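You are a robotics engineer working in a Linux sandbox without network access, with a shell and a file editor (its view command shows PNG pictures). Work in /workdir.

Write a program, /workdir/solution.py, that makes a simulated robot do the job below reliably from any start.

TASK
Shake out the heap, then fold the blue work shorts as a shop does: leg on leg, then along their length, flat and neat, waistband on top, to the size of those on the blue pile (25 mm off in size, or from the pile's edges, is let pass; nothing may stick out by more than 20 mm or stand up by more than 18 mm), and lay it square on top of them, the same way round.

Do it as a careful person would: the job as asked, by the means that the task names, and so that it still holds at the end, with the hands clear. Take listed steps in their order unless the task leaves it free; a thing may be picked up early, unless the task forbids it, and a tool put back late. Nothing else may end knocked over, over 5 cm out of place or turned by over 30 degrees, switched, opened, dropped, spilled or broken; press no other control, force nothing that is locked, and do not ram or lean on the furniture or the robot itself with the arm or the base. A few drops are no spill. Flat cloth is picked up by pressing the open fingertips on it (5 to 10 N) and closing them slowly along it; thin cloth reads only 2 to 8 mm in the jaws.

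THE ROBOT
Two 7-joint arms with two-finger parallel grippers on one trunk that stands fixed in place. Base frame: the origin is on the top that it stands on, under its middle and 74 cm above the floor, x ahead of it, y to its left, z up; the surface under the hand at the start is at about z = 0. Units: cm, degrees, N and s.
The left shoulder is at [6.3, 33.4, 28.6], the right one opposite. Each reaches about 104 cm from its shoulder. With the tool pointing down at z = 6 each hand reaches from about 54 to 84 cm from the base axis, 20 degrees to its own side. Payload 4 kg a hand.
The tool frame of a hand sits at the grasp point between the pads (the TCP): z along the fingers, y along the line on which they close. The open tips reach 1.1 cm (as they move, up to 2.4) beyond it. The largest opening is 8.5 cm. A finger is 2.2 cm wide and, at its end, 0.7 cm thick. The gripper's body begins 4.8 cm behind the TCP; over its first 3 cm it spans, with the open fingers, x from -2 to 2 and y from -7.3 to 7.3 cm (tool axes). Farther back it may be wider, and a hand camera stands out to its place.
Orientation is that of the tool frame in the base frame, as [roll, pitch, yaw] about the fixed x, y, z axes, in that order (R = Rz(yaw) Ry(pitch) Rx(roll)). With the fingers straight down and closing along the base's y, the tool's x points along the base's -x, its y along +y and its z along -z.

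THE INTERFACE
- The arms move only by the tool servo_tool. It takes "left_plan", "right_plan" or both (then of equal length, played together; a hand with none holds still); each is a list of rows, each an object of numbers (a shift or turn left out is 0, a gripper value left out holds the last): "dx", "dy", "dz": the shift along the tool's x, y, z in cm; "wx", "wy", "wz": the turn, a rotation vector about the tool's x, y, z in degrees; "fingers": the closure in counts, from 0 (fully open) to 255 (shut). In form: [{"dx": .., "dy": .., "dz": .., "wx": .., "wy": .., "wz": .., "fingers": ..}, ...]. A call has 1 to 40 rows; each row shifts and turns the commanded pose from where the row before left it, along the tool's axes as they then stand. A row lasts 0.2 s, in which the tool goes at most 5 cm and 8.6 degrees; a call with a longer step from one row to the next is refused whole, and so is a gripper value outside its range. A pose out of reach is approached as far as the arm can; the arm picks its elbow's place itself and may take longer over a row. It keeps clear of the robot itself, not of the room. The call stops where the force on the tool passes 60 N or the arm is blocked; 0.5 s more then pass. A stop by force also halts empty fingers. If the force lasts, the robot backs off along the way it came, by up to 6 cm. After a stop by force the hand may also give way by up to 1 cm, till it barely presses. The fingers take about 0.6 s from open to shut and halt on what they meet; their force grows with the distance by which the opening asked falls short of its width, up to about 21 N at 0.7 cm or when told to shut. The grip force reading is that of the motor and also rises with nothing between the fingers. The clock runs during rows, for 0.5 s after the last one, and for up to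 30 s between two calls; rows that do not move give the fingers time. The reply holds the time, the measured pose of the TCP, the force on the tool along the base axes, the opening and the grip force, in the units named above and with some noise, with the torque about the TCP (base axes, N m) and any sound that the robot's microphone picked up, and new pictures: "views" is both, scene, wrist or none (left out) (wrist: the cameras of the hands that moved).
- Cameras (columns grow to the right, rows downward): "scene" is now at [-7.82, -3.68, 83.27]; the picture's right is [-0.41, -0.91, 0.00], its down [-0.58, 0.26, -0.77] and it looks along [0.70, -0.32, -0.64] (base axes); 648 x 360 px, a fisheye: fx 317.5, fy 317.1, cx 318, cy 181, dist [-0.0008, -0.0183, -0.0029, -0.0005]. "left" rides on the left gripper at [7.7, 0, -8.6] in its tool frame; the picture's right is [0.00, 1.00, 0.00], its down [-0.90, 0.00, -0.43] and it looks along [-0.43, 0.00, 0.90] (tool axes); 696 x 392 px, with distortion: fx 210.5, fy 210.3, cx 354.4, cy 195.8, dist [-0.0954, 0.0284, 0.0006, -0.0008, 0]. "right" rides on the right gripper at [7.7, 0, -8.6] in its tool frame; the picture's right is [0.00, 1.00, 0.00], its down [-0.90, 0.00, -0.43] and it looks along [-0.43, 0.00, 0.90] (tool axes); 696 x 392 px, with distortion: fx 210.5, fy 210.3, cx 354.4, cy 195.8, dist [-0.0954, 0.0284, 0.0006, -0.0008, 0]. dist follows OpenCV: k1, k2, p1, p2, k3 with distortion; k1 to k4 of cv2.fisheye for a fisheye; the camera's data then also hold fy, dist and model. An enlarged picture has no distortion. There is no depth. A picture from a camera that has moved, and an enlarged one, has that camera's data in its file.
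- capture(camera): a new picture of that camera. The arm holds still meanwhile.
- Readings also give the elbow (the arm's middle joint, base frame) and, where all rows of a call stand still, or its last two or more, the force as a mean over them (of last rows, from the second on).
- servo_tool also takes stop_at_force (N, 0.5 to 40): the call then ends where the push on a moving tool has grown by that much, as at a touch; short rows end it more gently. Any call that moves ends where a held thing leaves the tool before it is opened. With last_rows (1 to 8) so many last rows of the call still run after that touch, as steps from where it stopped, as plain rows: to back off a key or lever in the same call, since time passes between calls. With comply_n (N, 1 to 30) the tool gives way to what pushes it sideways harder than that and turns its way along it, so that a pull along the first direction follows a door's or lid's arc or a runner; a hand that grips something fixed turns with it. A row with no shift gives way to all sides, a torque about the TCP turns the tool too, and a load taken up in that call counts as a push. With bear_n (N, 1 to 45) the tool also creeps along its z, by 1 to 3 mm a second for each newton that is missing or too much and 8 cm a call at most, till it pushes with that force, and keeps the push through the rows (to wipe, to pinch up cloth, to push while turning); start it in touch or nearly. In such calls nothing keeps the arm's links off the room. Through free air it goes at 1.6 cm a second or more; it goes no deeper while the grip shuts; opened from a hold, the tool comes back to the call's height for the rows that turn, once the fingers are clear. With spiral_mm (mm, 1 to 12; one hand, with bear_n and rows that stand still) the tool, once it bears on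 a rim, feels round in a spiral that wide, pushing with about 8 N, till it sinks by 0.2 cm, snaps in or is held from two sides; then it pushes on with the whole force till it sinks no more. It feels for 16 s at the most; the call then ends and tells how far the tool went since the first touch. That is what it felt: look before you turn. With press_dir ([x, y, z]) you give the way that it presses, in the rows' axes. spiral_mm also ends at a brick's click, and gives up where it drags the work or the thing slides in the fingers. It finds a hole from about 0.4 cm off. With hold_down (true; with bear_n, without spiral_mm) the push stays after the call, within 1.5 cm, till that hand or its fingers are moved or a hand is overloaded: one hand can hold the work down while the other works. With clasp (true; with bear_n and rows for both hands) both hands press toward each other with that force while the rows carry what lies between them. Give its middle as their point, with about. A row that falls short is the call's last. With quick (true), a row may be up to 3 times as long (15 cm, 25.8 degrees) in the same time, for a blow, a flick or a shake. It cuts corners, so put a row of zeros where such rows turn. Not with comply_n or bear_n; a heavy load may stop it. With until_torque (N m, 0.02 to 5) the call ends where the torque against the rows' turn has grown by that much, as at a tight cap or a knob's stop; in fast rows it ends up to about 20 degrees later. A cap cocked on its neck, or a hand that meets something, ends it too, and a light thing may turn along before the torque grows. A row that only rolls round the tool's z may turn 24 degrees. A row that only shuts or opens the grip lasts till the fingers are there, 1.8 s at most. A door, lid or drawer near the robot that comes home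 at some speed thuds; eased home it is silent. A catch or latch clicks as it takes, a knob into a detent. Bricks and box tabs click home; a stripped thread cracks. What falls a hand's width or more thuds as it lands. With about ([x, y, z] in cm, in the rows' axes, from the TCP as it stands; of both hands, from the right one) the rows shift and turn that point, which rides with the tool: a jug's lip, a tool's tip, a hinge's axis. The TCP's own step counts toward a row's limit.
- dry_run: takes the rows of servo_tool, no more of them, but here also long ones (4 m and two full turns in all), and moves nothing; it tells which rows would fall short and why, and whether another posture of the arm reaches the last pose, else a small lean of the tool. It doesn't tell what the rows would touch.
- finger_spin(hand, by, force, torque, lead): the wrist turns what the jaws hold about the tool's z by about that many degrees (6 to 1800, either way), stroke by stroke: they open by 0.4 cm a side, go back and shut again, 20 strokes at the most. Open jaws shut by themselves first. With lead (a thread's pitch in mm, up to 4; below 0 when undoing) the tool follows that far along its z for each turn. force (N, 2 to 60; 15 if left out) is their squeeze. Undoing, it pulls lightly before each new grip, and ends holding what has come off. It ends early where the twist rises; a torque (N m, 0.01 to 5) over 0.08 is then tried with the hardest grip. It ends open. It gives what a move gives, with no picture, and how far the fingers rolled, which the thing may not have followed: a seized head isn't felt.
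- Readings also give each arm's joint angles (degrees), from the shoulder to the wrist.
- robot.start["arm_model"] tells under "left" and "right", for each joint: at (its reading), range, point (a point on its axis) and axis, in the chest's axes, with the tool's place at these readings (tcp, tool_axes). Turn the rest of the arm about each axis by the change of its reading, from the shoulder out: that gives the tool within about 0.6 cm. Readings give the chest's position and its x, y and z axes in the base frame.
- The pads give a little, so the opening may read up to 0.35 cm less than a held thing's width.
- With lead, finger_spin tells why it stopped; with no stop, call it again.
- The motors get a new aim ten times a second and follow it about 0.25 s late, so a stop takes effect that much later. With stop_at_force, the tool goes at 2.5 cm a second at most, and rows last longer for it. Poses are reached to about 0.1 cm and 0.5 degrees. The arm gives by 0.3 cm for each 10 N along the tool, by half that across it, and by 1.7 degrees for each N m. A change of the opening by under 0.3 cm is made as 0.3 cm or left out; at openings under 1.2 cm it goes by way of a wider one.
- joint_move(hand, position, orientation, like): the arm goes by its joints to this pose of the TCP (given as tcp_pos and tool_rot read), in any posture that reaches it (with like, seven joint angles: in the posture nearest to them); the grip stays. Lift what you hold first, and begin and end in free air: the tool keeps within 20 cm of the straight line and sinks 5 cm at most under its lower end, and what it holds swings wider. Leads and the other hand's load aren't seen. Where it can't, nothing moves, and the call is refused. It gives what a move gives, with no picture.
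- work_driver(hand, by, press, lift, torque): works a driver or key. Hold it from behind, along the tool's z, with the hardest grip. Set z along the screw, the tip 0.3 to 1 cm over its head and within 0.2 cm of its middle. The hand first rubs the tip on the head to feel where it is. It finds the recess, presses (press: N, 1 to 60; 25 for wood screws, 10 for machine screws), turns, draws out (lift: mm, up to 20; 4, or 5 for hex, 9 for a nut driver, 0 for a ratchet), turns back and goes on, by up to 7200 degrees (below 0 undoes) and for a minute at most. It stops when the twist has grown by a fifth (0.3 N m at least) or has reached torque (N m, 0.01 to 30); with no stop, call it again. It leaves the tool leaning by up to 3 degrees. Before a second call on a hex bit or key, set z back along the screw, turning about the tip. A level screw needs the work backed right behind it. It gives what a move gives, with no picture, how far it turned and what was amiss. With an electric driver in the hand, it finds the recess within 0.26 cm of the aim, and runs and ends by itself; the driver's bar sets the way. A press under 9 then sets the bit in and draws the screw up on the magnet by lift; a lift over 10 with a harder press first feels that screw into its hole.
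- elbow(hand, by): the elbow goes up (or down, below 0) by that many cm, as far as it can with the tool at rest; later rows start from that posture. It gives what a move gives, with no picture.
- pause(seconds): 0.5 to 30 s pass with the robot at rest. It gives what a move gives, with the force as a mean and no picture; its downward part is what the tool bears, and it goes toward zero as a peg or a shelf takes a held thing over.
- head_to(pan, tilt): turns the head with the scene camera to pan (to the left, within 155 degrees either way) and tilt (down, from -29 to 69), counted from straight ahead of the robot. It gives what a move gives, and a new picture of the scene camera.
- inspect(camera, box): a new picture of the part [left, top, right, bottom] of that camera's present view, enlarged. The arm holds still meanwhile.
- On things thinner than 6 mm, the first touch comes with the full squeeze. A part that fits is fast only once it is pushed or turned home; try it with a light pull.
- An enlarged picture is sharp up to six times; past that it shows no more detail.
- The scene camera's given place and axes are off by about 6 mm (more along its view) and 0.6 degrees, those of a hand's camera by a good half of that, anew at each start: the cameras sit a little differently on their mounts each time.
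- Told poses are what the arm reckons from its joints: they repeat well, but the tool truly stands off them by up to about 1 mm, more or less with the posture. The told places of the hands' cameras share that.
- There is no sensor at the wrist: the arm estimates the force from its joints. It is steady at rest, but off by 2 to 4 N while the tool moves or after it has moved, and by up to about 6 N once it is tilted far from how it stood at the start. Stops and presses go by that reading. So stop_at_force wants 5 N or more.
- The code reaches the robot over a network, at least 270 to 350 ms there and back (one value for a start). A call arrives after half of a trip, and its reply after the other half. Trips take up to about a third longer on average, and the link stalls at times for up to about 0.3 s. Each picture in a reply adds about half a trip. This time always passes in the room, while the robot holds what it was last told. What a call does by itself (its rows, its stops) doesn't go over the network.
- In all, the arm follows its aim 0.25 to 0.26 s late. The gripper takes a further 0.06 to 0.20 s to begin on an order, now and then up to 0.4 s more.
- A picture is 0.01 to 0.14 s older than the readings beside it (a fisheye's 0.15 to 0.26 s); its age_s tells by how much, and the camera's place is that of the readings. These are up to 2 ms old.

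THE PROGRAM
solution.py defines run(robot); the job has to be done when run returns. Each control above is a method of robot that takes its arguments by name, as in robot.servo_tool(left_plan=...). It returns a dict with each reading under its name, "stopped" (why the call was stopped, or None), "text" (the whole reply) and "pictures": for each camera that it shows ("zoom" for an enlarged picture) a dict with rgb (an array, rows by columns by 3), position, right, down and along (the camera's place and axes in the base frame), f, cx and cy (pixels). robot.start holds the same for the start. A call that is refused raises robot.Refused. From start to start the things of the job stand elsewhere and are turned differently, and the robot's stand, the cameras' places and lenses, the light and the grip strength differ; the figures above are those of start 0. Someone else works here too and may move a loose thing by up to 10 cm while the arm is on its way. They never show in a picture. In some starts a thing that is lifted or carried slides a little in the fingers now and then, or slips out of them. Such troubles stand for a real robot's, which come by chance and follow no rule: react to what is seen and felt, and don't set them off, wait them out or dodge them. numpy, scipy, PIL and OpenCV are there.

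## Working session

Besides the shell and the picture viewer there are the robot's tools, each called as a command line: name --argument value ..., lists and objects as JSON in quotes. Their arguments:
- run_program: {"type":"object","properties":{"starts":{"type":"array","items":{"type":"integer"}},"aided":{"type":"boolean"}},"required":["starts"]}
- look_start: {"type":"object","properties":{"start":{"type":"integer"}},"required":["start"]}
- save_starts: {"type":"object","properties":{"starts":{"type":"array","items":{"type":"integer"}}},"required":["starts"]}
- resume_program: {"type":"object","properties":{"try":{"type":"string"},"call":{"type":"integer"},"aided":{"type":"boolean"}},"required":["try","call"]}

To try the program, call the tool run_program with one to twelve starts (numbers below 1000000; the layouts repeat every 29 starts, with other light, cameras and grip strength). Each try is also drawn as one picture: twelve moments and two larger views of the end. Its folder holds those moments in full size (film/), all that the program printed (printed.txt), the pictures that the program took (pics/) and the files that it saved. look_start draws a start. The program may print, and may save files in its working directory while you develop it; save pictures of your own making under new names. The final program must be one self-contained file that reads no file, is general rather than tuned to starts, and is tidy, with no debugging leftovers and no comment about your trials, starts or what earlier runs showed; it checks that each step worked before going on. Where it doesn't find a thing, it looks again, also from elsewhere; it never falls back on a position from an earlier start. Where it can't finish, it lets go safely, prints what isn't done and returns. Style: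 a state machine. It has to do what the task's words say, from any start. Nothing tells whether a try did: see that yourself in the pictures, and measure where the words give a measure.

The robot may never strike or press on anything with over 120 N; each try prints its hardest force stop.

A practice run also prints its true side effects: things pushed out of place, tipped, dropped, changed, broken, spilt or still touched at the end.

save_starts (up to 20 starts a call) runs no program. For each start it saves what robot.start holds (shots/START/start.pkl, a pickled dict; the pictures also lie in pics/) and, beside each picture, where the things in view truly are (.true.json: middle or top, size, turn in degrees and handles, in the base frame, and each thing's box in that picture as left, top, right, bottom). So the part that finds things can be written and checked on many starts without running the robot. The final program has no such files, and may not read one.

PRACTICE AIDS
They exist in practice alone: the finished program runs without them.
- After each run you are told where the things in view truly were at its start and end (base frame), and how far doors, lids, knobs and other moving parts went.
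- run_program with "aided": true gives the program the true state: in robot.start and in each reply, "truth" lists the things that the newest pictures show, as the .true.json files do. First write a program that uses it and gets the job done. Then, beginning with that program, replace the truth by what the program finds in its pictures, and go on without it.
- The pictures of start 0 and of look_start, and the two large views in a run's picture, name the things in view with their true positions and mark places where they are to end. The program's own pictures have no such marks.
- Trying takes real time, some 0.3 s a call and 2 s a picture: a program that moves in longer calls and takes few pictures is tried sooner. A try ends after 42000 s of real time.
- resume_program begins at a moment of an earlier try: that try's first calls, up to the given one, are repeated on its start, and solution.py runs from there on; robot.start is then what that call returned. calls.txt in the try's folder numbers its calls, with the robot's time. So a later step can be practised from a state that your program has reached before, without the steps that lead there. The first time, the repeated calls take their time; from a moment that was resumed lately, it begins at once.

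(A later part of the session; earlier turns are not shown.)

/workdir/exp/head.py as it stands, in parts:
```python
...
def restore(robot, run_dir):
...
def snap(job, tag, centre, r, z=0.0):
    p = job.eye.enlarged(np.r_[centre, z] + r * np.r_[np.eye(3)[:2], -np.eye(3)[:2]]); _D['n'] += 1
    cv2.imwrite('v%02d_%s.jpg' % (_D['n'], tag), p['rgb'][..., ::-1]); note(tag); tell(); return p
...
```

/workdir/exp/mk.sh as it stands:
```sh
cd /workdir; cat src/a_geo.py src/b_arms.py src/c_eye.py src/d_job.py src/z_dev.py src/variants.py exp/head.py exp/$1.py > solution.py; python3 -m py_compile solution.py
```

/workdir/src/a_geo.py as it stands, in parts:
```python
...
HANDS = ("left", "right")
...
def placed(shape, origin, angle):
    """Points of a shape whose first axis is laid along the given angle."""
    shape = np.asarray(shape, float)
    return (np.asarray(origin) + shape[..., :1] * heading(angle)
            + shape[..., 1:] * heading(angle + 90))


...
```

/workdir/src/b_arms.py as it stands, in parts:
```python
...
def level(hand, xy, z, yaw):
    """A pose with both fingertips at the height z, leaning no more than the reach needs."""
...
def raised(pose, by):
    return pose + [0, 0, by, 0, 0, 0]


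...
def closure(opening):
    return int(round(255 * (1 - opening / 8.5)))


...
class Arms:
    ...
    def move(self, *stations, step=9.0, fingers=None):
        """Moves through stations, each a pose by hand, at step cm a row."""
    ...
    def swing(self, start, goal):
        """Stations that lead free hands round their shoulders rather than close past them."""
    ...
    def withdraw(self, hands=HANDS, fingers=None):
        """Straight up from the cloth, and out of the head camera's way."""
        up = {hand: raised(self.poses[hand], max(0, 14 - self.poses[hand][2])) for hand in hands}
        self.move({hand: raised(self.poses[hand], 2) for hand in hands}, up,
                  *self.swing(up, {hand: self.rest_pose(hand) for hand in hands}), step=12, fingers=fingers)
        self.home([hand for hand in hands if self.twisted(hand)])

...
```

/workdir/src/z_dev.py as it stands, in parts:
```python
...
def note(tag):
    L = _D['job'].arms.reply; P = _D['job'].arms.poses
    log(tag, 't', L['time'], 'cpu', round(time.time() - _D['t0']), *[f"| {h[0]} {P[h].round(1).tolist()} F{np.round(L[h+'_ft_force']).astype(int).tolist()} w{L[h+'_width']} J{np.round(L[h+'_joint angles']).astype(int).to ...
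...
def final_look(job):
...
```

View /workdir/dev/m.png

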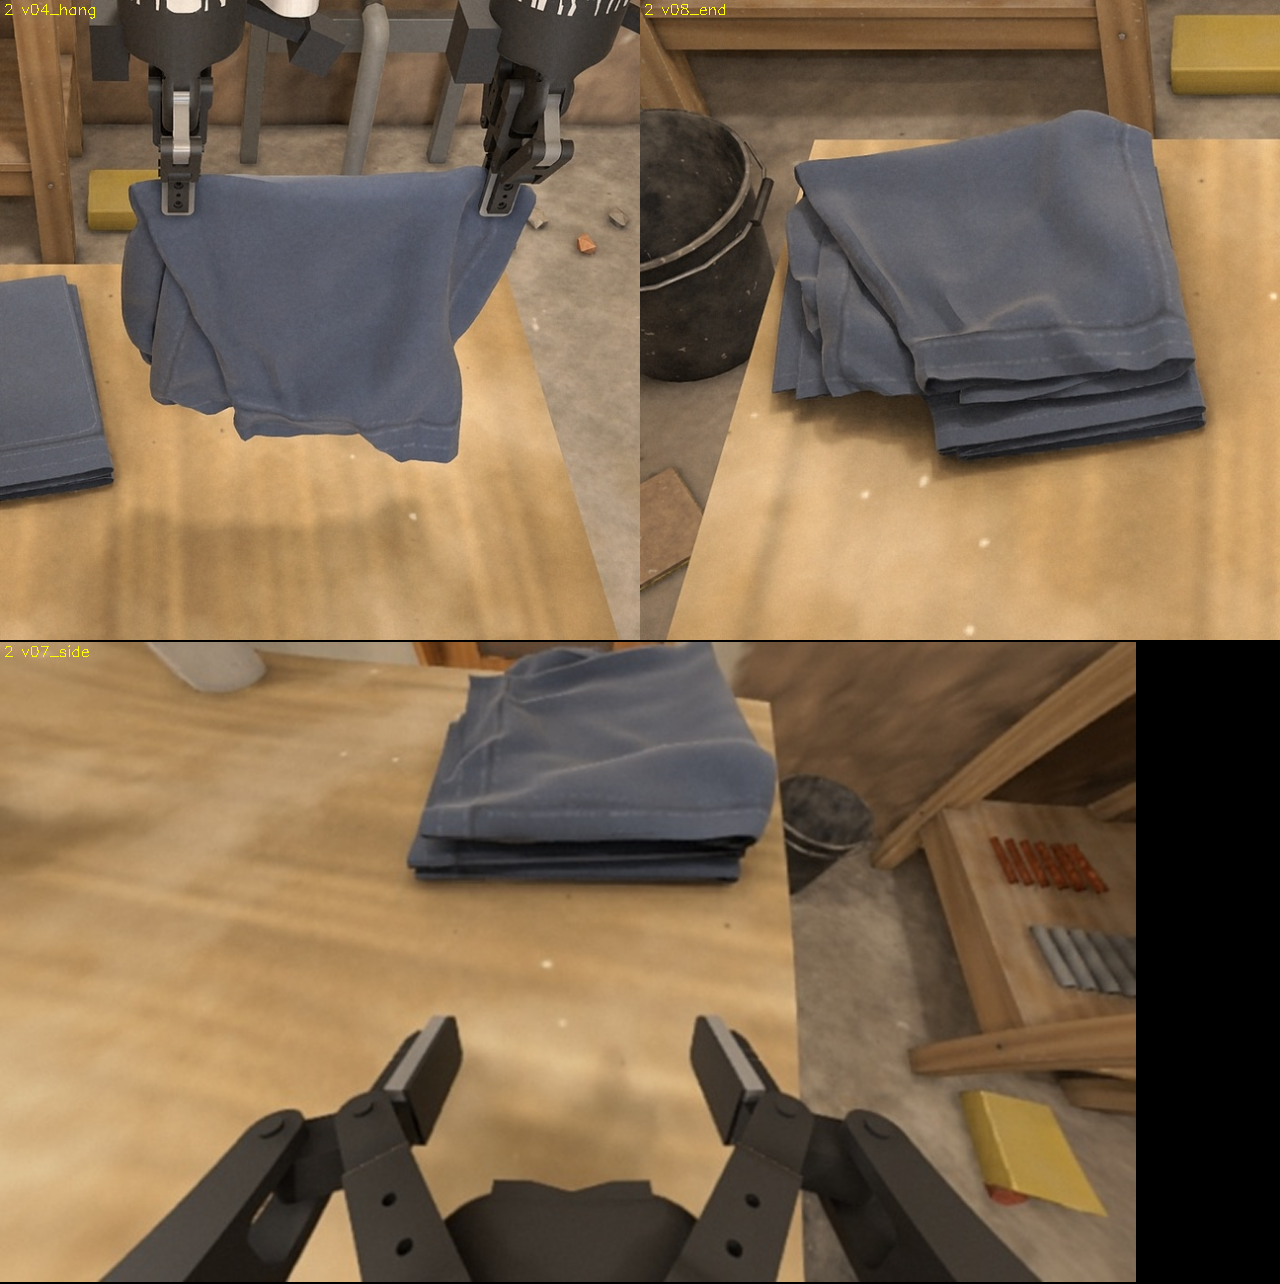

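```bash
cd /workdir; cat > exp/x13.py <<'EOF'
def exp(robot):
    job = restore(robot, '/workdir/runs/013_start2'); arms = job.arms; eye = job.eye
    c, pa = eye.pile; f = pa - 90
    def pats(spots, z, opening, yaw):
        lows = [{h: level(h, placed(p, c, pa), z, yaw) for h, p in s.items()} for s in spots]
        up = lambda s, d=4: {h: raised(p, d) for h, p in s.items()}
        here = {h: raised(arms.poses[h], max(0, 12 - arms.poses[h][2])) for h in HANDS}
        arms.move(here, *arms.swing(here, up(lows[0], 7)), fingers=closure(opening))
        for s in lows:
            arms.move(up(s), s, s, s, step=4.8); note('down'); arms.move(up(s, 5))
        snap(job, 'pats', c, 20, 4)
    pats([{'left': (8, -11.5), 'right': (-12, -11.5)}], 4.3, 4.5, f - 90 + 90)
    pats([{'left': (4, -11), 'right': (-14, -7)}, {'left': (1.5, 9.5), 'right': (-13, 9.5)}], 4.0, 3.5, f)
    arms.withdraw(); final_look(job); snap(job, 'end', c, 24, 4)
EOF
sh exp/mk.sh x13;  python3 dev/mock.py 2 v 2>&1 | cut -c1-200 | grep -E 'MOCK|Err|line|down' | tail -20
```

```text
2 down t 4.8 cpu 0 | l [67.0,33.2,4.3,11.8,0.0,-0.0] F[0,0,0] w4.5 J[0,0,0,0,0,0,0] | r [71.0,13.7,4.7,11.8,19.6,4.1] F[0,0,0] w4.5 J[36,0,0,0,0,0,0]
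  MOCK strain 1.1 gap 8.0 roll 28 ['move', 'pats', 'exp'] [67. 29. 13.] [67. 11. 14.]
down t 9.9 cpu 1 | l [67.3,29.2,4.0,11.8,0.0,-0.0] F[0,0,0] w3.5 J[4,0,0,0,0,0,0] | r [67.1,10.8,4.2,11.8,9.8,2.0] F[0,0,0] w3.5 J[36,0,0,0,0,0,0]
down t 13.5 cpu 1 | l [47.7,22.6,4.0,11.8,-0.0,0.0] F[0,0,0] w3.5 J[14,0,0,0,0,0,0] | r [50.7,8.4,4.0,11.8,0.0,-0.0] F[0,0,0] w3.5 J[43,0,0,0,0,0,0]
```

```bash
cd /workdir && ls && ls src exp dev && wc -l src/*.py exp/*.py && cat src/a_geo.py src/b_arms.py
```

```text
__pycache__
dev
exp
pics
runs
shots
solution.py
src
start0
dev:
__pycache__
build.sh
c.py
cam.py
chk.py
e1.py
e2.py
e3.py
e4.py
e5.py
grid.py
k.py
lay.py
lib.py
lib0.py
list.py
m.png
mock.py
mont.py
piles.pkl
scenes0.png
scenes1.png
scenes2.png
see.py
t2.py
t3.py
t4.py
t5.py
t6.py
t7.py
tables.pkl
td.png
td.py
tv.py

exp:
head.py
mk.sh
see.sh
x1.py
x10.py
x11.py
x12.py
x13.py
x2.py
x3.py
x4.py
x5.py
x6.py
x7.py
x8.py
x9.py

src:
a_geo.py
b_arms.py
c_eye.py
d_job.py
variants.py
z_dev.py
  306 src/a_geo.py
  265 src/b_arms.py
  120 src/c_eye.py
  375 src/d_job.py
    4 src/variants.py
   57 src/z_dev.py
   75 exp/head.py
   11 exp/x1.py
   21 exp/x10.py
   28 exp/x11.py
   23 exp/x12.py
   14 exp/x13.py
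   17 exp/x2.py
   13 exp/x3.py
   18 exp/x4.py
   19 exp/x5.py
   19 exp/x6.py
   24 exp/x7.py
   17 exp/x8.py
   13 exp/x9.py
 1439 total
"""Shake out a pair of shorts, fold them twice and lay them on the pile.

Units are cm and degrees, in the robot's base frame.
"""
import cv2
import numpy as np
from scipy.ndimage import binary_fill_holes, map_coordinates
from scipy.optimize import least_squares
from scipy.spatial.transform import Rotation

HANDS = ("left", "right")
SIDE = {"left": 1, "right": -1}
OTHER = {"left": "right", "right": "left"}

# Outline of a folded pair: first axis from the middle fold to the side seam,
# second axis from the cross fold to the waistband.
FOLDED = np.array([(-15.5, -12.4), (11.2, -12.7), (13.4, 6.5), (5.7, 6.7),
                   (3.7, 9.7), (3.7, 13.8), (-15.1, 14.0)])
PILE_TOP = 3.2
TIP = 2.4           # the shut fingertips reach this far beyond the tool point


# ---------------------------------------------------------------- geometry

def unit(v):
    v = np.asarray(v, float)
    return v / (np.linalg.norm(v) + 1e-12)


def dist(a, b):
    return np.linalg.norm(np.asarray(a, float) - b, axis=-1)


def heading(angle):
    return np.array([np.cos(np.radians(angle)), np.sin(np.radians(angle))])


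def bearing(v):
    return float(np.degrees(np.arctan2(v[1], v[0])))


def wrap(angle, period=360):
    return (angle + period / 2) % period - period / 2


def left_of(v):
    return np.array([-v[1], v[0]])


def placed(shape, origin, angle):
    """Points of a shape whose first axis is laid along the given angle."""
    shape = np.asarray(shape, float)
    return (np.asarray(origin) + shape[..., :1] * heading(angle)
            + shape[..., 1:] * heading(angle + 90))


def local(points, origin, angle):
    """The inverse of placed()."""
    d = np.asarray(points, float) - origin
    return np.stack([d @ heading(angle), d @ heading(angle + 90)], -1)


def lifted(points, z):
    points = np.asarray(points, float)
    return np.concatenate([points, np.full(points.shape[:-1] + (1,), float(z))], -1)


def outline(polygon, spacing=0.5):
    """Evenly spaced points round a polygon."""
    ends = zip(polygon, np.roll(polygon, -1, 0))
    return np.vstack([np.linspace(a, b, max(1, int(dist(a, b) / spacing)), endpoint=False)
                      for a, b in ends])


# ---------------------------------------------------------------- plan grid

RES = 0.25
CORNER = np.array([105.0, 95.0])
GRID = np.stack(np.meshgrid(CORNER[0] - RES * np.arange(440),
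                            CORNER[1] - RES * np.arange(760), indexing="ij"), -1)


def cell(points):
    """Column and row of points in the plan grid."""
    return ((CORNER - np.asarray(points, float)) / RES)[..., ::-1]


def value_at(field, points):
    c = cell(points).reshape(-1, 2)
    values = map_coordinates(field, [c[:, 1], c[:, 0]], order=1, mode="nearest")
    return values.reshape(np.shape(points)[:-1])


def disc(radius):
    size = 2 * int(round(radius / RES)) + 1
    return cv2.getStructuringElement(cv2.MORPH_ELLIPSE, (size, size))


def depth(mask):
    """Signed distance to a mask's border, positive inside."""
    inside = cv2.distanceTransform(mask.astype("u1"), cv2.DIST_L2, 5)
    outside = cv2.distanceTransform((~mask).astype("u1"), cv2.DIST_L2, 5)
    return RES * np.clip(np.where(mask, inside - 0.5, 0.5 - outside), -999, 999)


def grown(mask, by):
    return depth(mask) > -by


def opened(mask, radius):
    return cv2.morphologyEx(mask.astype("u1"), cv2.MORPH_OPEN, disc(radius)) > 0


def filled(polygon):
    mask = np.zeros(GRID.shape[:2], "u1")
    cv2.fillPoly(mask, [np.round(cell(polygon) * 8).astype("i4")], 1, shift=3)
    return mask > 0


def area(mask):
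    return mask.sum() * RES ** 2


def blobs(mask, least):
    """The connected parts of a mask with at least that area, largest first."""
    _, labels, stats, _ = cv2.connectedComponentsWithStats(mask.astype("u1"))
    order = 1 + np.argsort(-stats[1:, 4])
    return [labels == i for i in order if stats[i, 4] * RES ** 2 >= least]


# ---------------------------------------------------------------- pictures

def project(picture, points):
    """Pixels of points in a picture, and which of them lie inside it."""
    d = np.asarray(points, float) - picture["position"]
    x, y, z = (d @ np.asarray(picture[axis]) for axis in ("right", "down", "along"))
    k = picture.get("dist")
    if k is not None and picture.get("model") == "fisheye":
        r = np.hypot(x, y) + 1e-9
        t = np.arctan2(r, z)
        gain = t * np.polyval([k[3], k[2], k[1], k[0], 1], t * t) / r
        u, v, seen = x * gain, y * gain, t < 1.1
    else:
        seen = z > 0.5
        u, v = x / np.maximum(z, 0.5), y / np.maximum(z, 0.5)
        if k is not None:
            r2 = u * u + v * v
            seen = seen & (r2 < 5)
            gain = np.polyval([k[4], k[1], k[0], 1], r2)
            u, v = (u * gain + 2 * k[2] * u * v + k[3] * (r2 + 2 * u * u),
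                    v * gain + 2 * k[3] * u * v + k[2] * (r2 + 2 * v * v))
    u = u * picture["f"] + picture["cx"]
    v = v * picture.get("fy", picture["f"]) + picture["cy"]
    rows, columns = picture["rgb"].shape[:2]
    seen = seen & (u >= 0) & (u <= columns - 1) & (v >= 0) & (v <= rows - 1)
    return np.stack([u, v], -1), seen


def sample(picture, image, points):
    """An image's values where its picture shows a 2-d array of points."""
    pixels, seen = project(picture, points)
    pixels = np.where(seen[..., None], pixels, -9).astype("f4")
    return cv2.remap(image, pixels[..., 0], pixels[..., 1], cv2.INTER_LINEAR), seen


def blueness(picture, blur=1.0):
    rgb = cv2.GaussianBlur(picture["rgb"].astype("f4"), (0, 0), blur)
    return (rgb[..., 2] - rgb[..., 0]) / (rgb.sum(-1) + 15)


def plan_blueness(picture, z):
    return sample(picture, blueness(picture), lifted(GRID, z))


def cast(picture, points, z):
    """Where the camera's rays through points meet the level z."""
    eye = np.asarray(picture["position"], float)
    d = np.asarray(points, float) - eye
    return eye[:2] + d[..., :2] * ((z - eye[2]) / np.minimum(d[..., 2:], -1.0))


def corrected(picture, error):
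    """A picture with its camera moved by a shift and a turn in its own axes."""
    axes = np.array([picture[axis] for axis in ("right", "down", "along")], float).T
    right, down, along = (axes @ Rotation.from_rotvec(error[3:], degrees=True).as_matrix()).T
    return dict(picture, position=picture["position"] + axes @ error[:3],
                right=right, down=down, along=along)


def find_pads(picture, tcp, axes):
    """A point on the shut jaws and the point where the picture seems to show it.

    The mark is the pair of light pads between the dark fingers.
    """
    step = 0.05
    face = np.sign(axes[:, 0] @ (picture["position"] - tcp))
    origin = tcp + TIP * axes[:, 2] + 1.1 * face * axes[:, 0]
    z, y = np.meshgrid(np.arange(-4.2, -0.9, step), np.arange(-1.15, 1.16, step), indexing="ij")
    mark = ((z > -3.6) & (abs(y) > 0.07) & (abs(y) < 0.58)).astype("f4")
    z, y = np.meshgrid(np.arange(-7.2, 2.1, step), np.arange(-4.15, 4.16, step), indexing="ij")
    points = origin + z[..., None] * axes[:, 2] + y[..., None] * axes[:, 1]
    grey, _ = sample(picture, picture["rgb"].astype("f4").mean(-1), points)
    match = cv2.matchTemplate(grey, cv2.GaussianBlur(mark, (0, 0), 1.2), cv2.TM_CCOEFF_NORMED)
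    _, best, _, (column, row) = cv2.minMaxLoc(match)
    if best < 0.8:
        return None
    return origin, origin + (row * step - 3) * axes[:, 2] + (column * step - 3) * axes[:, 1]


def camera_error(view, sightings):
    """The mounting error that explains where the pads were seen."""
    def misfit(error):
        moved = corrected(view, error)
        off = [project(moved, true)[0] - project(view, seen)[0] for true, seen in sightings]
        return np.r_[np.ravel(off) / 0.3, error / [0.6, 0.6, 1.2, 0.6, 0.6, 0.6]]
    return least_squares(misfit, np.zeros(6), loss="soft_l1", f_scale=3, diff_step=None).x


def tones(picture):
    """The blueness of the table's wood and of the cloth."""
    blue, seen = plan_blueness(picture, 0)
    wood = float(np.percentile(blue[seen & (dist(GRID, (26, 0)) < 12)], 40))
    near = seen & (GRID[..., 0] > 18) & (dist(GRID, (0, 0)) < 90)
    cloth = opened(near & (blue > wood + 0.17) & (blue < wood + 0.33), 5)
    return wood, float(np.percentile(blue[cloth], 60)) if cloth.any() else wood + 0.23


def find_table(picture, wood, hidden):
    """The corners of the table top: the rectangle best lined by steps from wood to dark."""
    blue, seen = plan_blueness(picture, 0)
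    red = cv2.GaussianBlur(picture["rgb"][..., 0].astype("f4"), (0, 0), 0.7)
    light = sample(picture, np.log(red + 10), lifted(GRID, 0))[0]
    layers = np.dstack([light, blue, seen & ~hidden]).astype("f4")
    along, across = np.arange(-20, 115.0), np.arange(-95, 96.0)
    lattice = np.stack(np.meshgrid(along, across, indexing="ij"), -1)
    fits = []
    for angle in np.arange(-70, 70.1, 1):
        where = cell(placed(lattice, (0, 0), angle)).astype("f4")
        turned = cv2.remap(layers, where, None, cv2.INTER_LINEAR)

        def edge(way, axis):
            inner, outer = np.roll(turned, way, axis), np.roll(turned, -way, axis)
            step = np.clip((inner[..., 0] - outer[..., 0]) / 0.25, 0, 1)
            counts = (inner[..., 1] < wood + 0.06) & (np.roll(outer, -way, axis)[..., 1] < wood + 0.17)
            return (step * counts - 0.2) * inner[..., 2] * outer[..., 2]

        lefts = np.where(across > 10, edge(1, 1).cumsum(0), -99)
        rights = np.where(across < -10, edge(-1, 1).cumsum(0), -99)
        fronts = edge(1, 0).cumsum(1)
        rows, left, right = np.arange(len(along)), lefts.argmax(1), rights.argmax(1)
        score = lefts[rows, left] + rights[rows, right] + fronts[rows, left] - fronts[rows, right]
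        far = np.where(along > 45, score, -99).argmax()
        fits.append((score[far], angle, along[far], across[left[far]], across[right[far]]))
    _, angle, far, left, right = max(fits)
    return placed([(-20, right), (far, right), (far, left), (-20, left)], (0, 0), angle)


def fit_outline(shape, mask, hidden, guesses, foot=None):
    """The (misfit, origin, angle) of a shape whose border best follows a mask's.

    The misfit is the share of the area in which the two differ. For a thick
    thing, foot tells where the picture shows the lower end of its sides.
    """
    field, blind = depth(mask), depth(hidden)
    rim = outline(shape)

    def offsets(x):
        points = placed(rim, x[:2], x[2])
        off = value_at(field, points)
        if foot is not None:
            off = np.minimum(off, value_at(field, foot(points)))
        return np.where(value_at(blind, points) > -1, 0.3, off)

    def misfit(x):
        return area((filled(placed(shape, x[:2], x[2])) ^ mask) & ~hidden) / max(area(mask), 1)

    fits = [least_squares(offsets, guess, loss="cauchy", f_scale=0.5, max_nfev=25).x
            for guess in sorted(guesses, key=misfit)[:5]]
    best = min(fits, key=misfit)
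    return misfit(best), best[:2], wrap(best[2])


def find_pile(picture, cloth, hidden):
    """The (misfit, centre, angle) of the pile, from the cloth seen at its top's level."""
    def foot(points):
        return cast(picture, lifted(points, PILE_TOP / 2), PILE_TOP)

    fits = []
    for part in blobs(cloth, 250):
        part = binary_fill_holes(part)
        middle = GRID[part].mean(0)
        guesses = [np.r_[middle - placed((-2.5, -1), (0, 0), a), a] for a in range(0, 360, 10)]
        fits.append(fit_outline(FOLDED, part, hidden, guesses, foot))
    return min(fits, key=lambda fit: fit[0], default=None)


def shadow(picture, limbs, z):
    """What limbs (end, end, radius) hide of the level z in a picture."""
    eye = np.asarray(picture["position"], float)
    rays = lifted(GRID[::2, ::2], z) - eye
    rays /= np.linalg.norm(rays, axis=-1, keepdims=True)
    hidden = np.zeros(rays.shape[:2], bool)
    for a, b, radius in limbs:
        for point in np.linspace(a, b, 2 + int(dist(a, b) / 4)) - eye:
            hidden |= rays @ point > np.sqrt(max(point @ point - radius ** 2, 0))
    return hidden.repeat(2, 0).repeat(2, 1)


# ---------------------------------------------------------------- arms
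#
# A pose is [x, y, z, yaw, lean_x, lean_y]: the place of the shut fingertips, the
# side on which the hand's camera stands, and where the fingers point off the plumb.

UPPER_ARM, FOREARM, HAND = 42.1, 31.4, 33.4
DOWN = np.diag([1.0, -1.0, -1.0])


def shoulder(hand):
    return np.array([6.0, 33.0 * SIDE[hand], 28.6])


def tool_axes(pose):
    lean = Rotation.from_rotvec([pose[5], -pose[4], 0], degrees=True)
    return (lean * Rotation.from_euler("z", pose[3], degrees=True)).as_matrix() @ DOWN


def strain(hand, tip, leans):
    """How far the arm is from being at ease with its tips there, for each lean."""
    size = np.linalg.norm(leans, axis=-1, keepdims=True) + 1e-9
    axis = np.concatenate([np.sin(np.radians(size)) * leans / size, -np.cos(np.radians(size))], -1)
    wrist = tip - HAND * axis - shoulder(hand)
    span, out = np.linalg.norm(wrist, axis=-1), np.linalg.norm(wrist[..., :2], axis=-1)
    cosine = (FOREARM ** 2 + span ** 2 - UPPER_ARM ** 2) / (2 * FOREARM * span)
    slope = np.arctan2(wrist[..., 2], out) - np.arccos(np.clip(cosine, -1, 1))
    along = (np.cos(slope) * (wrist[..., :2] * axis[..., :2]).sum(-1) / out
             + np.sin(slope) * axis[..., 2])
    bend = np.degrees(np.arccos(np.clip(along, -1, 1)))
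    return np.maximum.reduce([0 * span, span - 70.5, 32 - span, 15 - out, (bend - 106) / 2])


def eased(hand, pose, way=None):
    """The pose with the least added lean, along a given way or else the arm's, that is at ease."""
    pose = np.array(pose, float)
    if way is None:
        way = unit(pose[:2] - shoulder(hand)[:2])
    amounts = np.arange(-60, 101.0)
    leans = pose[4:] + amounts[:, None] * way
    pose[4:] = leans[np.argmin(100 * strain(hand, pose[:3], leans) + abs(amounts))]
    return pose


def aloft(hand, xy, z, yaw):
    return eased(hand, np.r_[xy, z, yaw, 0, 0])


def level(hand, xy, z, yaw):
    """A pose with both fingertips at the height z, leaning no more than the reach needs."""
    pose = eased(hand, np.r_[xy, z, yaw, 0, 0], heading(yaw))
    if np.hypot(*pose[4:]) > 50:
        pose = aloft(hand, xy, z, yaw)
    pose[2] += 1.1 * np.sin(np.radians(np.hypot(*pose[4:])))
    return pose


def raised(pose, by):
    return pose + [0, 0, by, 0, 0, 0]


def shifted(pose, by):
    return pose + np.r_[by, 0, 0, 0, 0]


def closure(opening):
    return int(round(255 * (1 - opening / 8.5)))


class Setback(Exception):
    """A step didn't work; the cloth has to be taken up afresh."""


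class Arms:
    """The two arms, moved along poses."""

    def __init__(self, robot):
        self.robot = robot
        self.poses = {}
        self.read(robot.start)

    def read(self, reply):
        self.reply = reply
        for hand in HANDS:
            axes = self.axes(hand)
            tip = self.tcp(hand) + TIP * axes[:, 2]
            lean = np.degrees(np.arccos(np.clip(-axes[2, 2], -1, 1))) * unit(axes[:2, 2])
            yaw = bearing((tool_axes([0, 0, 0, 0, *lean]) @ DOWN).T @ axes[:, 0])
            out = bearing(tip - shoulder(hand))
            self.poses[hand] = np.r_[tip, out + wrap(yaw - out), lean]
        return reply

    def tcp(self, hand):
        return np.array(self.reply[hand + "_tcp_pos"], float)

    def axes(self, hand):
        return Rotation.from_euler("xyz", self.reply[hand + "_tool_rot"], degrees=True).as_matrix()

    def xy(self, hand):
        return self.poses[hand][:2]

    def yaw(self, hand):
        return self.poses[hand][3]

    def width(self, hand):
        return self.reply[hand + "_width"]

    def holds(self, hand):
        return 0.12 < self.width(hand) < 3.2

    def span(self):
        return float(dist(self.poses["left"][:3], self.poses["right"][:3]))

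    def limbs(self, hands=HANDS):
        """The arms as rods (end, end, radius)."""
        rods = []
        for hand in hands:
            top, elbow = shoulder(hand), np.array(self.reply[hand + "_elbow"], float)
            tcp, axes = self.tcp(hand), self.axes(hand)
            wrist, palm = tcp - 31 * axes[:, 2], tcp - 9 * axes[:, 2]
            rods += [(top * [1, 1, 0], top, 6), (top, elbow, 7), (elbow, wrist, 6),
                     (wrist, palm, 5.5), (palm, palm + 7 * axes[:, 0], 4), (palm, tcp, 3)]
        return rods

    def rows(self, hand, poses, fingers):
        place, axes, rows = self.tcp(hand), self.axes(hand), []
        for i, pose in enumerate(poses):
            to_axes = tool_axes(pose)
            to_place = pose[:3] - TIP * to_axes[:, 2]
            turn = Rotation.from_matrix(axes.T @ to_axes).as_rotvec(degrees=True)
            row = dict(zip(("dx", "dy", "dz", "wx", "wy", "wz"),
                           map(float, np.r_[axes.T @ (to_place - place), turn])))
            if fingers is not None:
                counts = np.atleast_1d(fingers)
                row["fingers"] = int(counts[min(i, len(counts) - 1)])
            rows.append(row)
            place, axes = to_place, to_axes
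        return rows

    def play(self, paths, fingers=None, **options):
        """Runs one row for each pose. Fingers: counts for all hands, or by hand."""
        counts = fingers if isinstance(fingers, dict) else dict.fromkeys(paths, fingers)
        plans = {hand + "_plan": self.rows(hand, poses, counts.get(hand))
                 for hand, poses in paths.items()}
        return self.read(self.robot.servo_tool(**plans, **options))

    def route(self, stations, step):
        """Poses, one for each row, that lead the hands together through the stations."""
        turn = 7.5 if step < 5 else min(2.2 * step, 22)
        here = {hand: self.poses[hand] for station in stations for hand in station}
        paths = {hand: [] for hand in here}
        for station in stations:
            goal = {hand: np.asarray(station.get(hand, here[hand]), float) for hand in here}
            ts = np.linspace(0, 1, 41)
            fine = {hand: np.array([here[hand] + t * (goal[hand] - here[hand]) for t in ts])
                    for hand in here}
            for hand in here:
                fine[hand][1:-1] = [eased(hand, pose) if pose[2] > 6 else pose
                                    for pose in fine[hand][1:-1]]
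            moves = np.array([np.diff(poses, axis=0) for poses in fine.values()])
            turns = np.linalg.norm(moves[..., 3:], axis=-1)
            shifts = np.linalg.norm(moves[..., :3], axis=-1) + TIP * np.radians(turns)
            clock = np.r_[0, np.cumsum(np.maximum(shifts / step, turns / turn).max(0) + 1e-6)]
            ticks = np.linspace(0, clock[-1], int(np.ceil(clock[-1])) + 1)[1:]
            for hand in here:
                paths[hand] += list(np.stack([np.interp(ticks, clock, c) for c in fine[hand].T], -1))
            here = goal
        return paths

    def move(self, *stations, step=9.0, fingers=None):
        """Moves through stations, each a pose by hand, at step cm a row."""
        paths = self.route(stations, step)
        for _ in range(4):
            for first in range(0, len(next(iter(paths.values()))), 40):
                part = {hand: poses[first:first + 40] for hand, poses in paths.items()}
                reply = self.play(part, fingers, quick=step > 5 or first > 0)
                if reply["stopped"]:
                    raise Setback("a move was stopped: " + str(reply["stopped"]))
                gaps = np.max([dist(np.array(poses)[:, :3], self.poses[hand][:3])
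                               for hand, poses in part.items()], axis=0)
                if gaps[-1] > 1.2:
                    break
            else:
                return
            log('SHORT', gaps[-1].round(1), reply['text'].replace('\n', ' | '))  #DEV
            rest = range(first + min(gaps.argmin() + 1, len(gaps) - 1), len(next(iter(paths.values()))))
            paths = self.route([{hand: poses[i] for hand, poses in paths.items()} for i in rest], step)
        if gaps[-1] > 4:
            raise Setback("an arm can't get where it should")

    def swing(self, start, goal):
        """Stations that lead free hands round their shoulders rather than close past them."""
        stations = [{} for _ in range(4)]
        for hand in goal:
            centre = shoulder(hand)[:2]
            a, b = start[hand][:2] - centre, goal[hand][:2] - centre
            for station, t in zip(stations, (0.25, 0.5, 0.75, 1)):
                pose = (1 - t) * start[hand] + t * goal[hand]
                pose[:2] = centre + (((1 - t) * np.hypot(*a) + t * np.hypot(*b))
                                     * heading((1 - t) * bearing(a) + t * bearing(b)))
                station[hand] = eased(hand, pose) if t < 1 else pose
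        return stations

    def rest_pose(self, hand):
        return np.array([40.0, 56.0 * SIDE[hand], 26, 0, 0, 0])

    def home(self, hands=HANDS):
        """The arms to their rest, elbows up and wrists unwound."""
        for hand in hands:
            pose = self.rest_pose(hand)
            axes, out = tool_axes(pose), bearing(pose[:3] - shoulder(hand))
            self.read(self.robot.joint_move(
                hand=hand, position=(pose[:3] - TIP * axes[:, 2]).tolist(),
                orientation=Rotation.from_matrix(axes).as_euler("xyz", degrees=True).tolist(),
                like=[-SIDE[hand] * out, 18, 0, 90, 0, 72, SIDE[hand] * out]))

    def twisted(self, hand):
        """Whether the arm has wound itself far from its usual posture."""
        joints = self.reply[hand + "_joint angles"]
        out = bearing(self.poses[hand][:3] - shoulder(hand))
        return abs(joints[0] + SIDE[hand] * out) > 70 or abs(joints[4]) > 80

    def withdraw(self, hands=HANDS, fingers=None):
        """Straight up from the cloth, and out of the head camera's way."""
        up = {hand: raised(self.poses[hand], max(0, 14 - self.poses[hand][2])) for hand in hands}
        self.move({hand: raised(self.poses[hand], 2) for hand in hands}, up,
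                  *self.swing(up, {hand: self.rest_pose(hand) for hand in hands}), step=12, fingers=fingers)
        self.home([hand for hand in hands if self.twisted(hand)])

    def pinch(self, grips, opening, over=0.0, force=7):
        """Presses the open tips on the cloth at (place, yaw) by hand, and closes them along it."""
        low = {hand: level(hand, xy, over + 0.5, yaw) for hand, (xy, yaw) in grips.items()}
        start = {hand: raised(self.poses[hand], max(0, 12 - self.poses[hand][2])) for hand in low}
        self.move(start, *self.swing(start, {hand: raised(pose, 11) for hand, pose in low.items()}),
                  {hand: raised(pose, 2.5) for hand, pose in low.items()}, low, low,
                  fingers=dict.fromkeys(low, closure(opening)))
        self.gather(low, opening, force)

    def gather(self, hands, opening, force=7):
        counts = np.r_[[closure(opening)] * 4, np.linspace(closure(opening), 255, 7)[1:]]
        self.play({hand: [self.poses[hand]] * len(counts) for hand in hands}, counts,
                  bear_n=force)
        note('pinch')  #DEV

    def unpinch(self, slides, opening, force=4):
        """The reverse of a pinch: presses lightly and opens, each hand sliding as told."""
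        shares = np.r_[0, 0, 0, np.linspace(0, 1, 5)[1:], 1]
        counts = np.r_[255, 255, 255, np.linspace(closure(1.0), closure(opening), 5)[1:], closure(opening)]
        self.play({hand: [shifted(self.poses[hand], share * slide) for share in shares]
                   for hand, slide in slides.items()}, counts, bear_n=force)
        note('unpinch')  #DEV

    def shake(self, hands, stroke=10):
        self.play({hand: [raised(self.poses[hand], -stroke), self.poses[hand]] * 2 + [self.poses[hand]] * 2
                   for hand in hands}, quick=True)

    def stretch(self, most):
        """Draws the hands apart till the cloth is taut, and tells their distance."""
        way = unit(self.xy("left") - self.xy("right")) * max(most - self.span(), 1) / 2
        rows = int(np.ceil(np.linalg.norm(way) / 1.0))
        self.play({hand: [shifted(self.poses[hand], SIDE[hand] * way * (i + 1) / rows) for i in range(rows)]
                   for hand in HANDS}, stop_at_force=6)
        note('taut %.1f' % self.span())  #DEV
        return self.span()
```

```bash
cd /workdir && cat src/c_eye.py
```

```text
# ---------------------------------------------------------------- seeing

class View:
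    """One picture seen from above: where it shows cloth, and what it can't show."""

    def __init__(self, picture, tone, limbs, z):
        self.picture = picture
        blue, seen = plan_blueness(picture, z)
        post = (GRID[..., 0] < 12) & (abs(GRID[..., 1]) < 40)
        self.hidden = ~seen | post | shadow(picture, limbs, z)
        self.blue = opened((blue > tone - 0.075) & (blue < tone + 0.1) & ~self.hidden, 0.5)
        self.cloth = grown(opened(self.blue & (blue > tone - 0.04), 0.5), 1.0) & self.blue


class Eye:
    """The head camera, and what it has found of the table and the pile."""

    def __init__(self, robot, arms):
        self.robot, self.arms = robot, arms
        self.error = np.zeros(6)
        self.pile = None

    def aim(self, pan, tilt):
        self.wide = self.arms.read(self.robot.head_to(pan=pan, tilt=tilt))["pictures"]["scene"]

    def enlarged(self, points):
        pixels, _ = project(self.wide, np.asarray(points, float))
        size = self.wide["rgb"].shape[1::-1]
        box = np.r_[np.clip(pixels.min(0), 0, np.subtract(size, 20)), np.clip(pixels.max(0), 20, size)]
        reply = self.robot.inspect(camera="scene", box=[int(edge) for edge in box])
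        seen_truth(reply)  #DEV
        return reply["pictures"]["zoom"]

    def calibrate(self):
        """Finds how the head camera sits, by looking at the shut jaws in known places."""
        sightings = []
        for x, y, z in ((34, 15, 12), (54, 24, 16)):
            poses = {}
            for hand in HANDS:
                tip = np.array([x, y * SIDE[hand], z], float)
                away = unit((tip - self.wide["position"])[:2])
                poses[hand] = np.r_[tip, bearing(away), -25 * away]
            self.arms.move(poses, poses, poses, fingers=255)
            for hand in HANDS:
                close = self.enlarged(poses[hand][:3] + 7 * np.r_[np.eye(3), -np.eye(3)])
                sightings.append(find_pads(close, self.arms.tcp(hand), self.arms.axes(hand)))
        sightings = [pair for pair in sightings if pair is not None]
        if sightings:
            self.error = camera_error(self.wide, sightings)
        log('calib', len(sightings), self.error.round(2))  #DEV

    def survey(self):
        """Finds the table and the colour of the cloth."""
        picture = corrected(self.wide, self.error)
        wood, self.tone = tones(picture)
        hidden = View(picture, self.tone, self.arms.limbs(), 0).hidden
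        self.table = filled(find_table(picture, wood, hidden))
        self.open_table = depth(self.table & ~hidden)

    def view(self, points=None, z=0.5):
        """A new view of the given places, or of the whole table."""
        if points is None:
            picture = self.robot.capture(camera="scene")["pictures"]["scene"]
        else:
            picture = self.enlarged(lifted(points, 0))
        return View(corrected(picture, self.error), self.tone, self.arms.limbs(), z)

    def around(self, points, margin, z=0.5):
        points = np.reshape(points, (-1, 1, 2)) + margin * np.r_[np.eye(2), -np.eye(2)]
        return self.view(points.reshape(-1, 2), z)

    def on_table(self, mask, least):
        return [part for part in blobs(mask, least) if area(part & self.table) > 0.3 * area(part)]

    def set_pile(self, centre, angle):
        self.pile = centre, angle
        shape = placed(FOLDED, centre, angle)
        self.pile_mask = grown(filled(shape) | filled(cast(self.wide, lifted(shape, PILE_TOP), 0)), 1.8)
        self.off_pile = -depth(self.pile_mask)
        self.room = np.minimum(self.open_table, self.off_pile)

    def shorts(self, view):
        """The shorts in a view: the largest piece of cloth beside the pile."""
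        parts = self.on_table(opened(view.cloth & ~self.pile_mask, 0.75), 25)
        if not parts:
            raise Setback("the shorts aren't in sight")
        return binary_fill_holes(grown(parts[0], 1.0) & view.cloth & ~self.pile_mask)


def farthest(mask, way, near=None, within=16):
    """The point of a mask that lies farthest in a direction."""
    points = GRID[mask]
    if near is not None:
        points = points[dist(points, near) < within]
    if len(points) < 20:
        raise Setback("a corner isn't where it should be")
    reach = points @ unit(way)
    return points[reach > reach.max() - 0.3].mean(0)


def seam_grip(mask, corner, other, hand):
    """The place and yaw for a pleat across the seam that runs from a corner toward the other.

    Seen from the waist, which the right hand takes, the cloth lies right of the seam.
    """
    along = unit(other - corner)
    inward = SIDE[hand] * left_of(along)
    points = GRID[mask] - corner
    run, offset = points @ along, points @ inward
    steps = np.arange(2.5, 9.1, 0.5)
    rim = [offset[(abs(run - s) < 0.3) & (abs(offset) < 1 + 0.7 * s)] for s in steps]
    rim = np.array([(s, part.min()) for s, part in zip(steps, rim) if len(part)])
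    if len(rim) < 6:
        raise Setback("the seam isn't to be seen")
    slope, start = np.polyfit(*rim.T, 1)
    inward_here = unit(inward - np.clip(slope, -0.5, 0.5) * along)
    place = corner + GRIP_ALONG * along + (start + slope * GRIP_ALONG) * inward + GRIP_IN * inward_here
    return place, bearing(inward_here)
```

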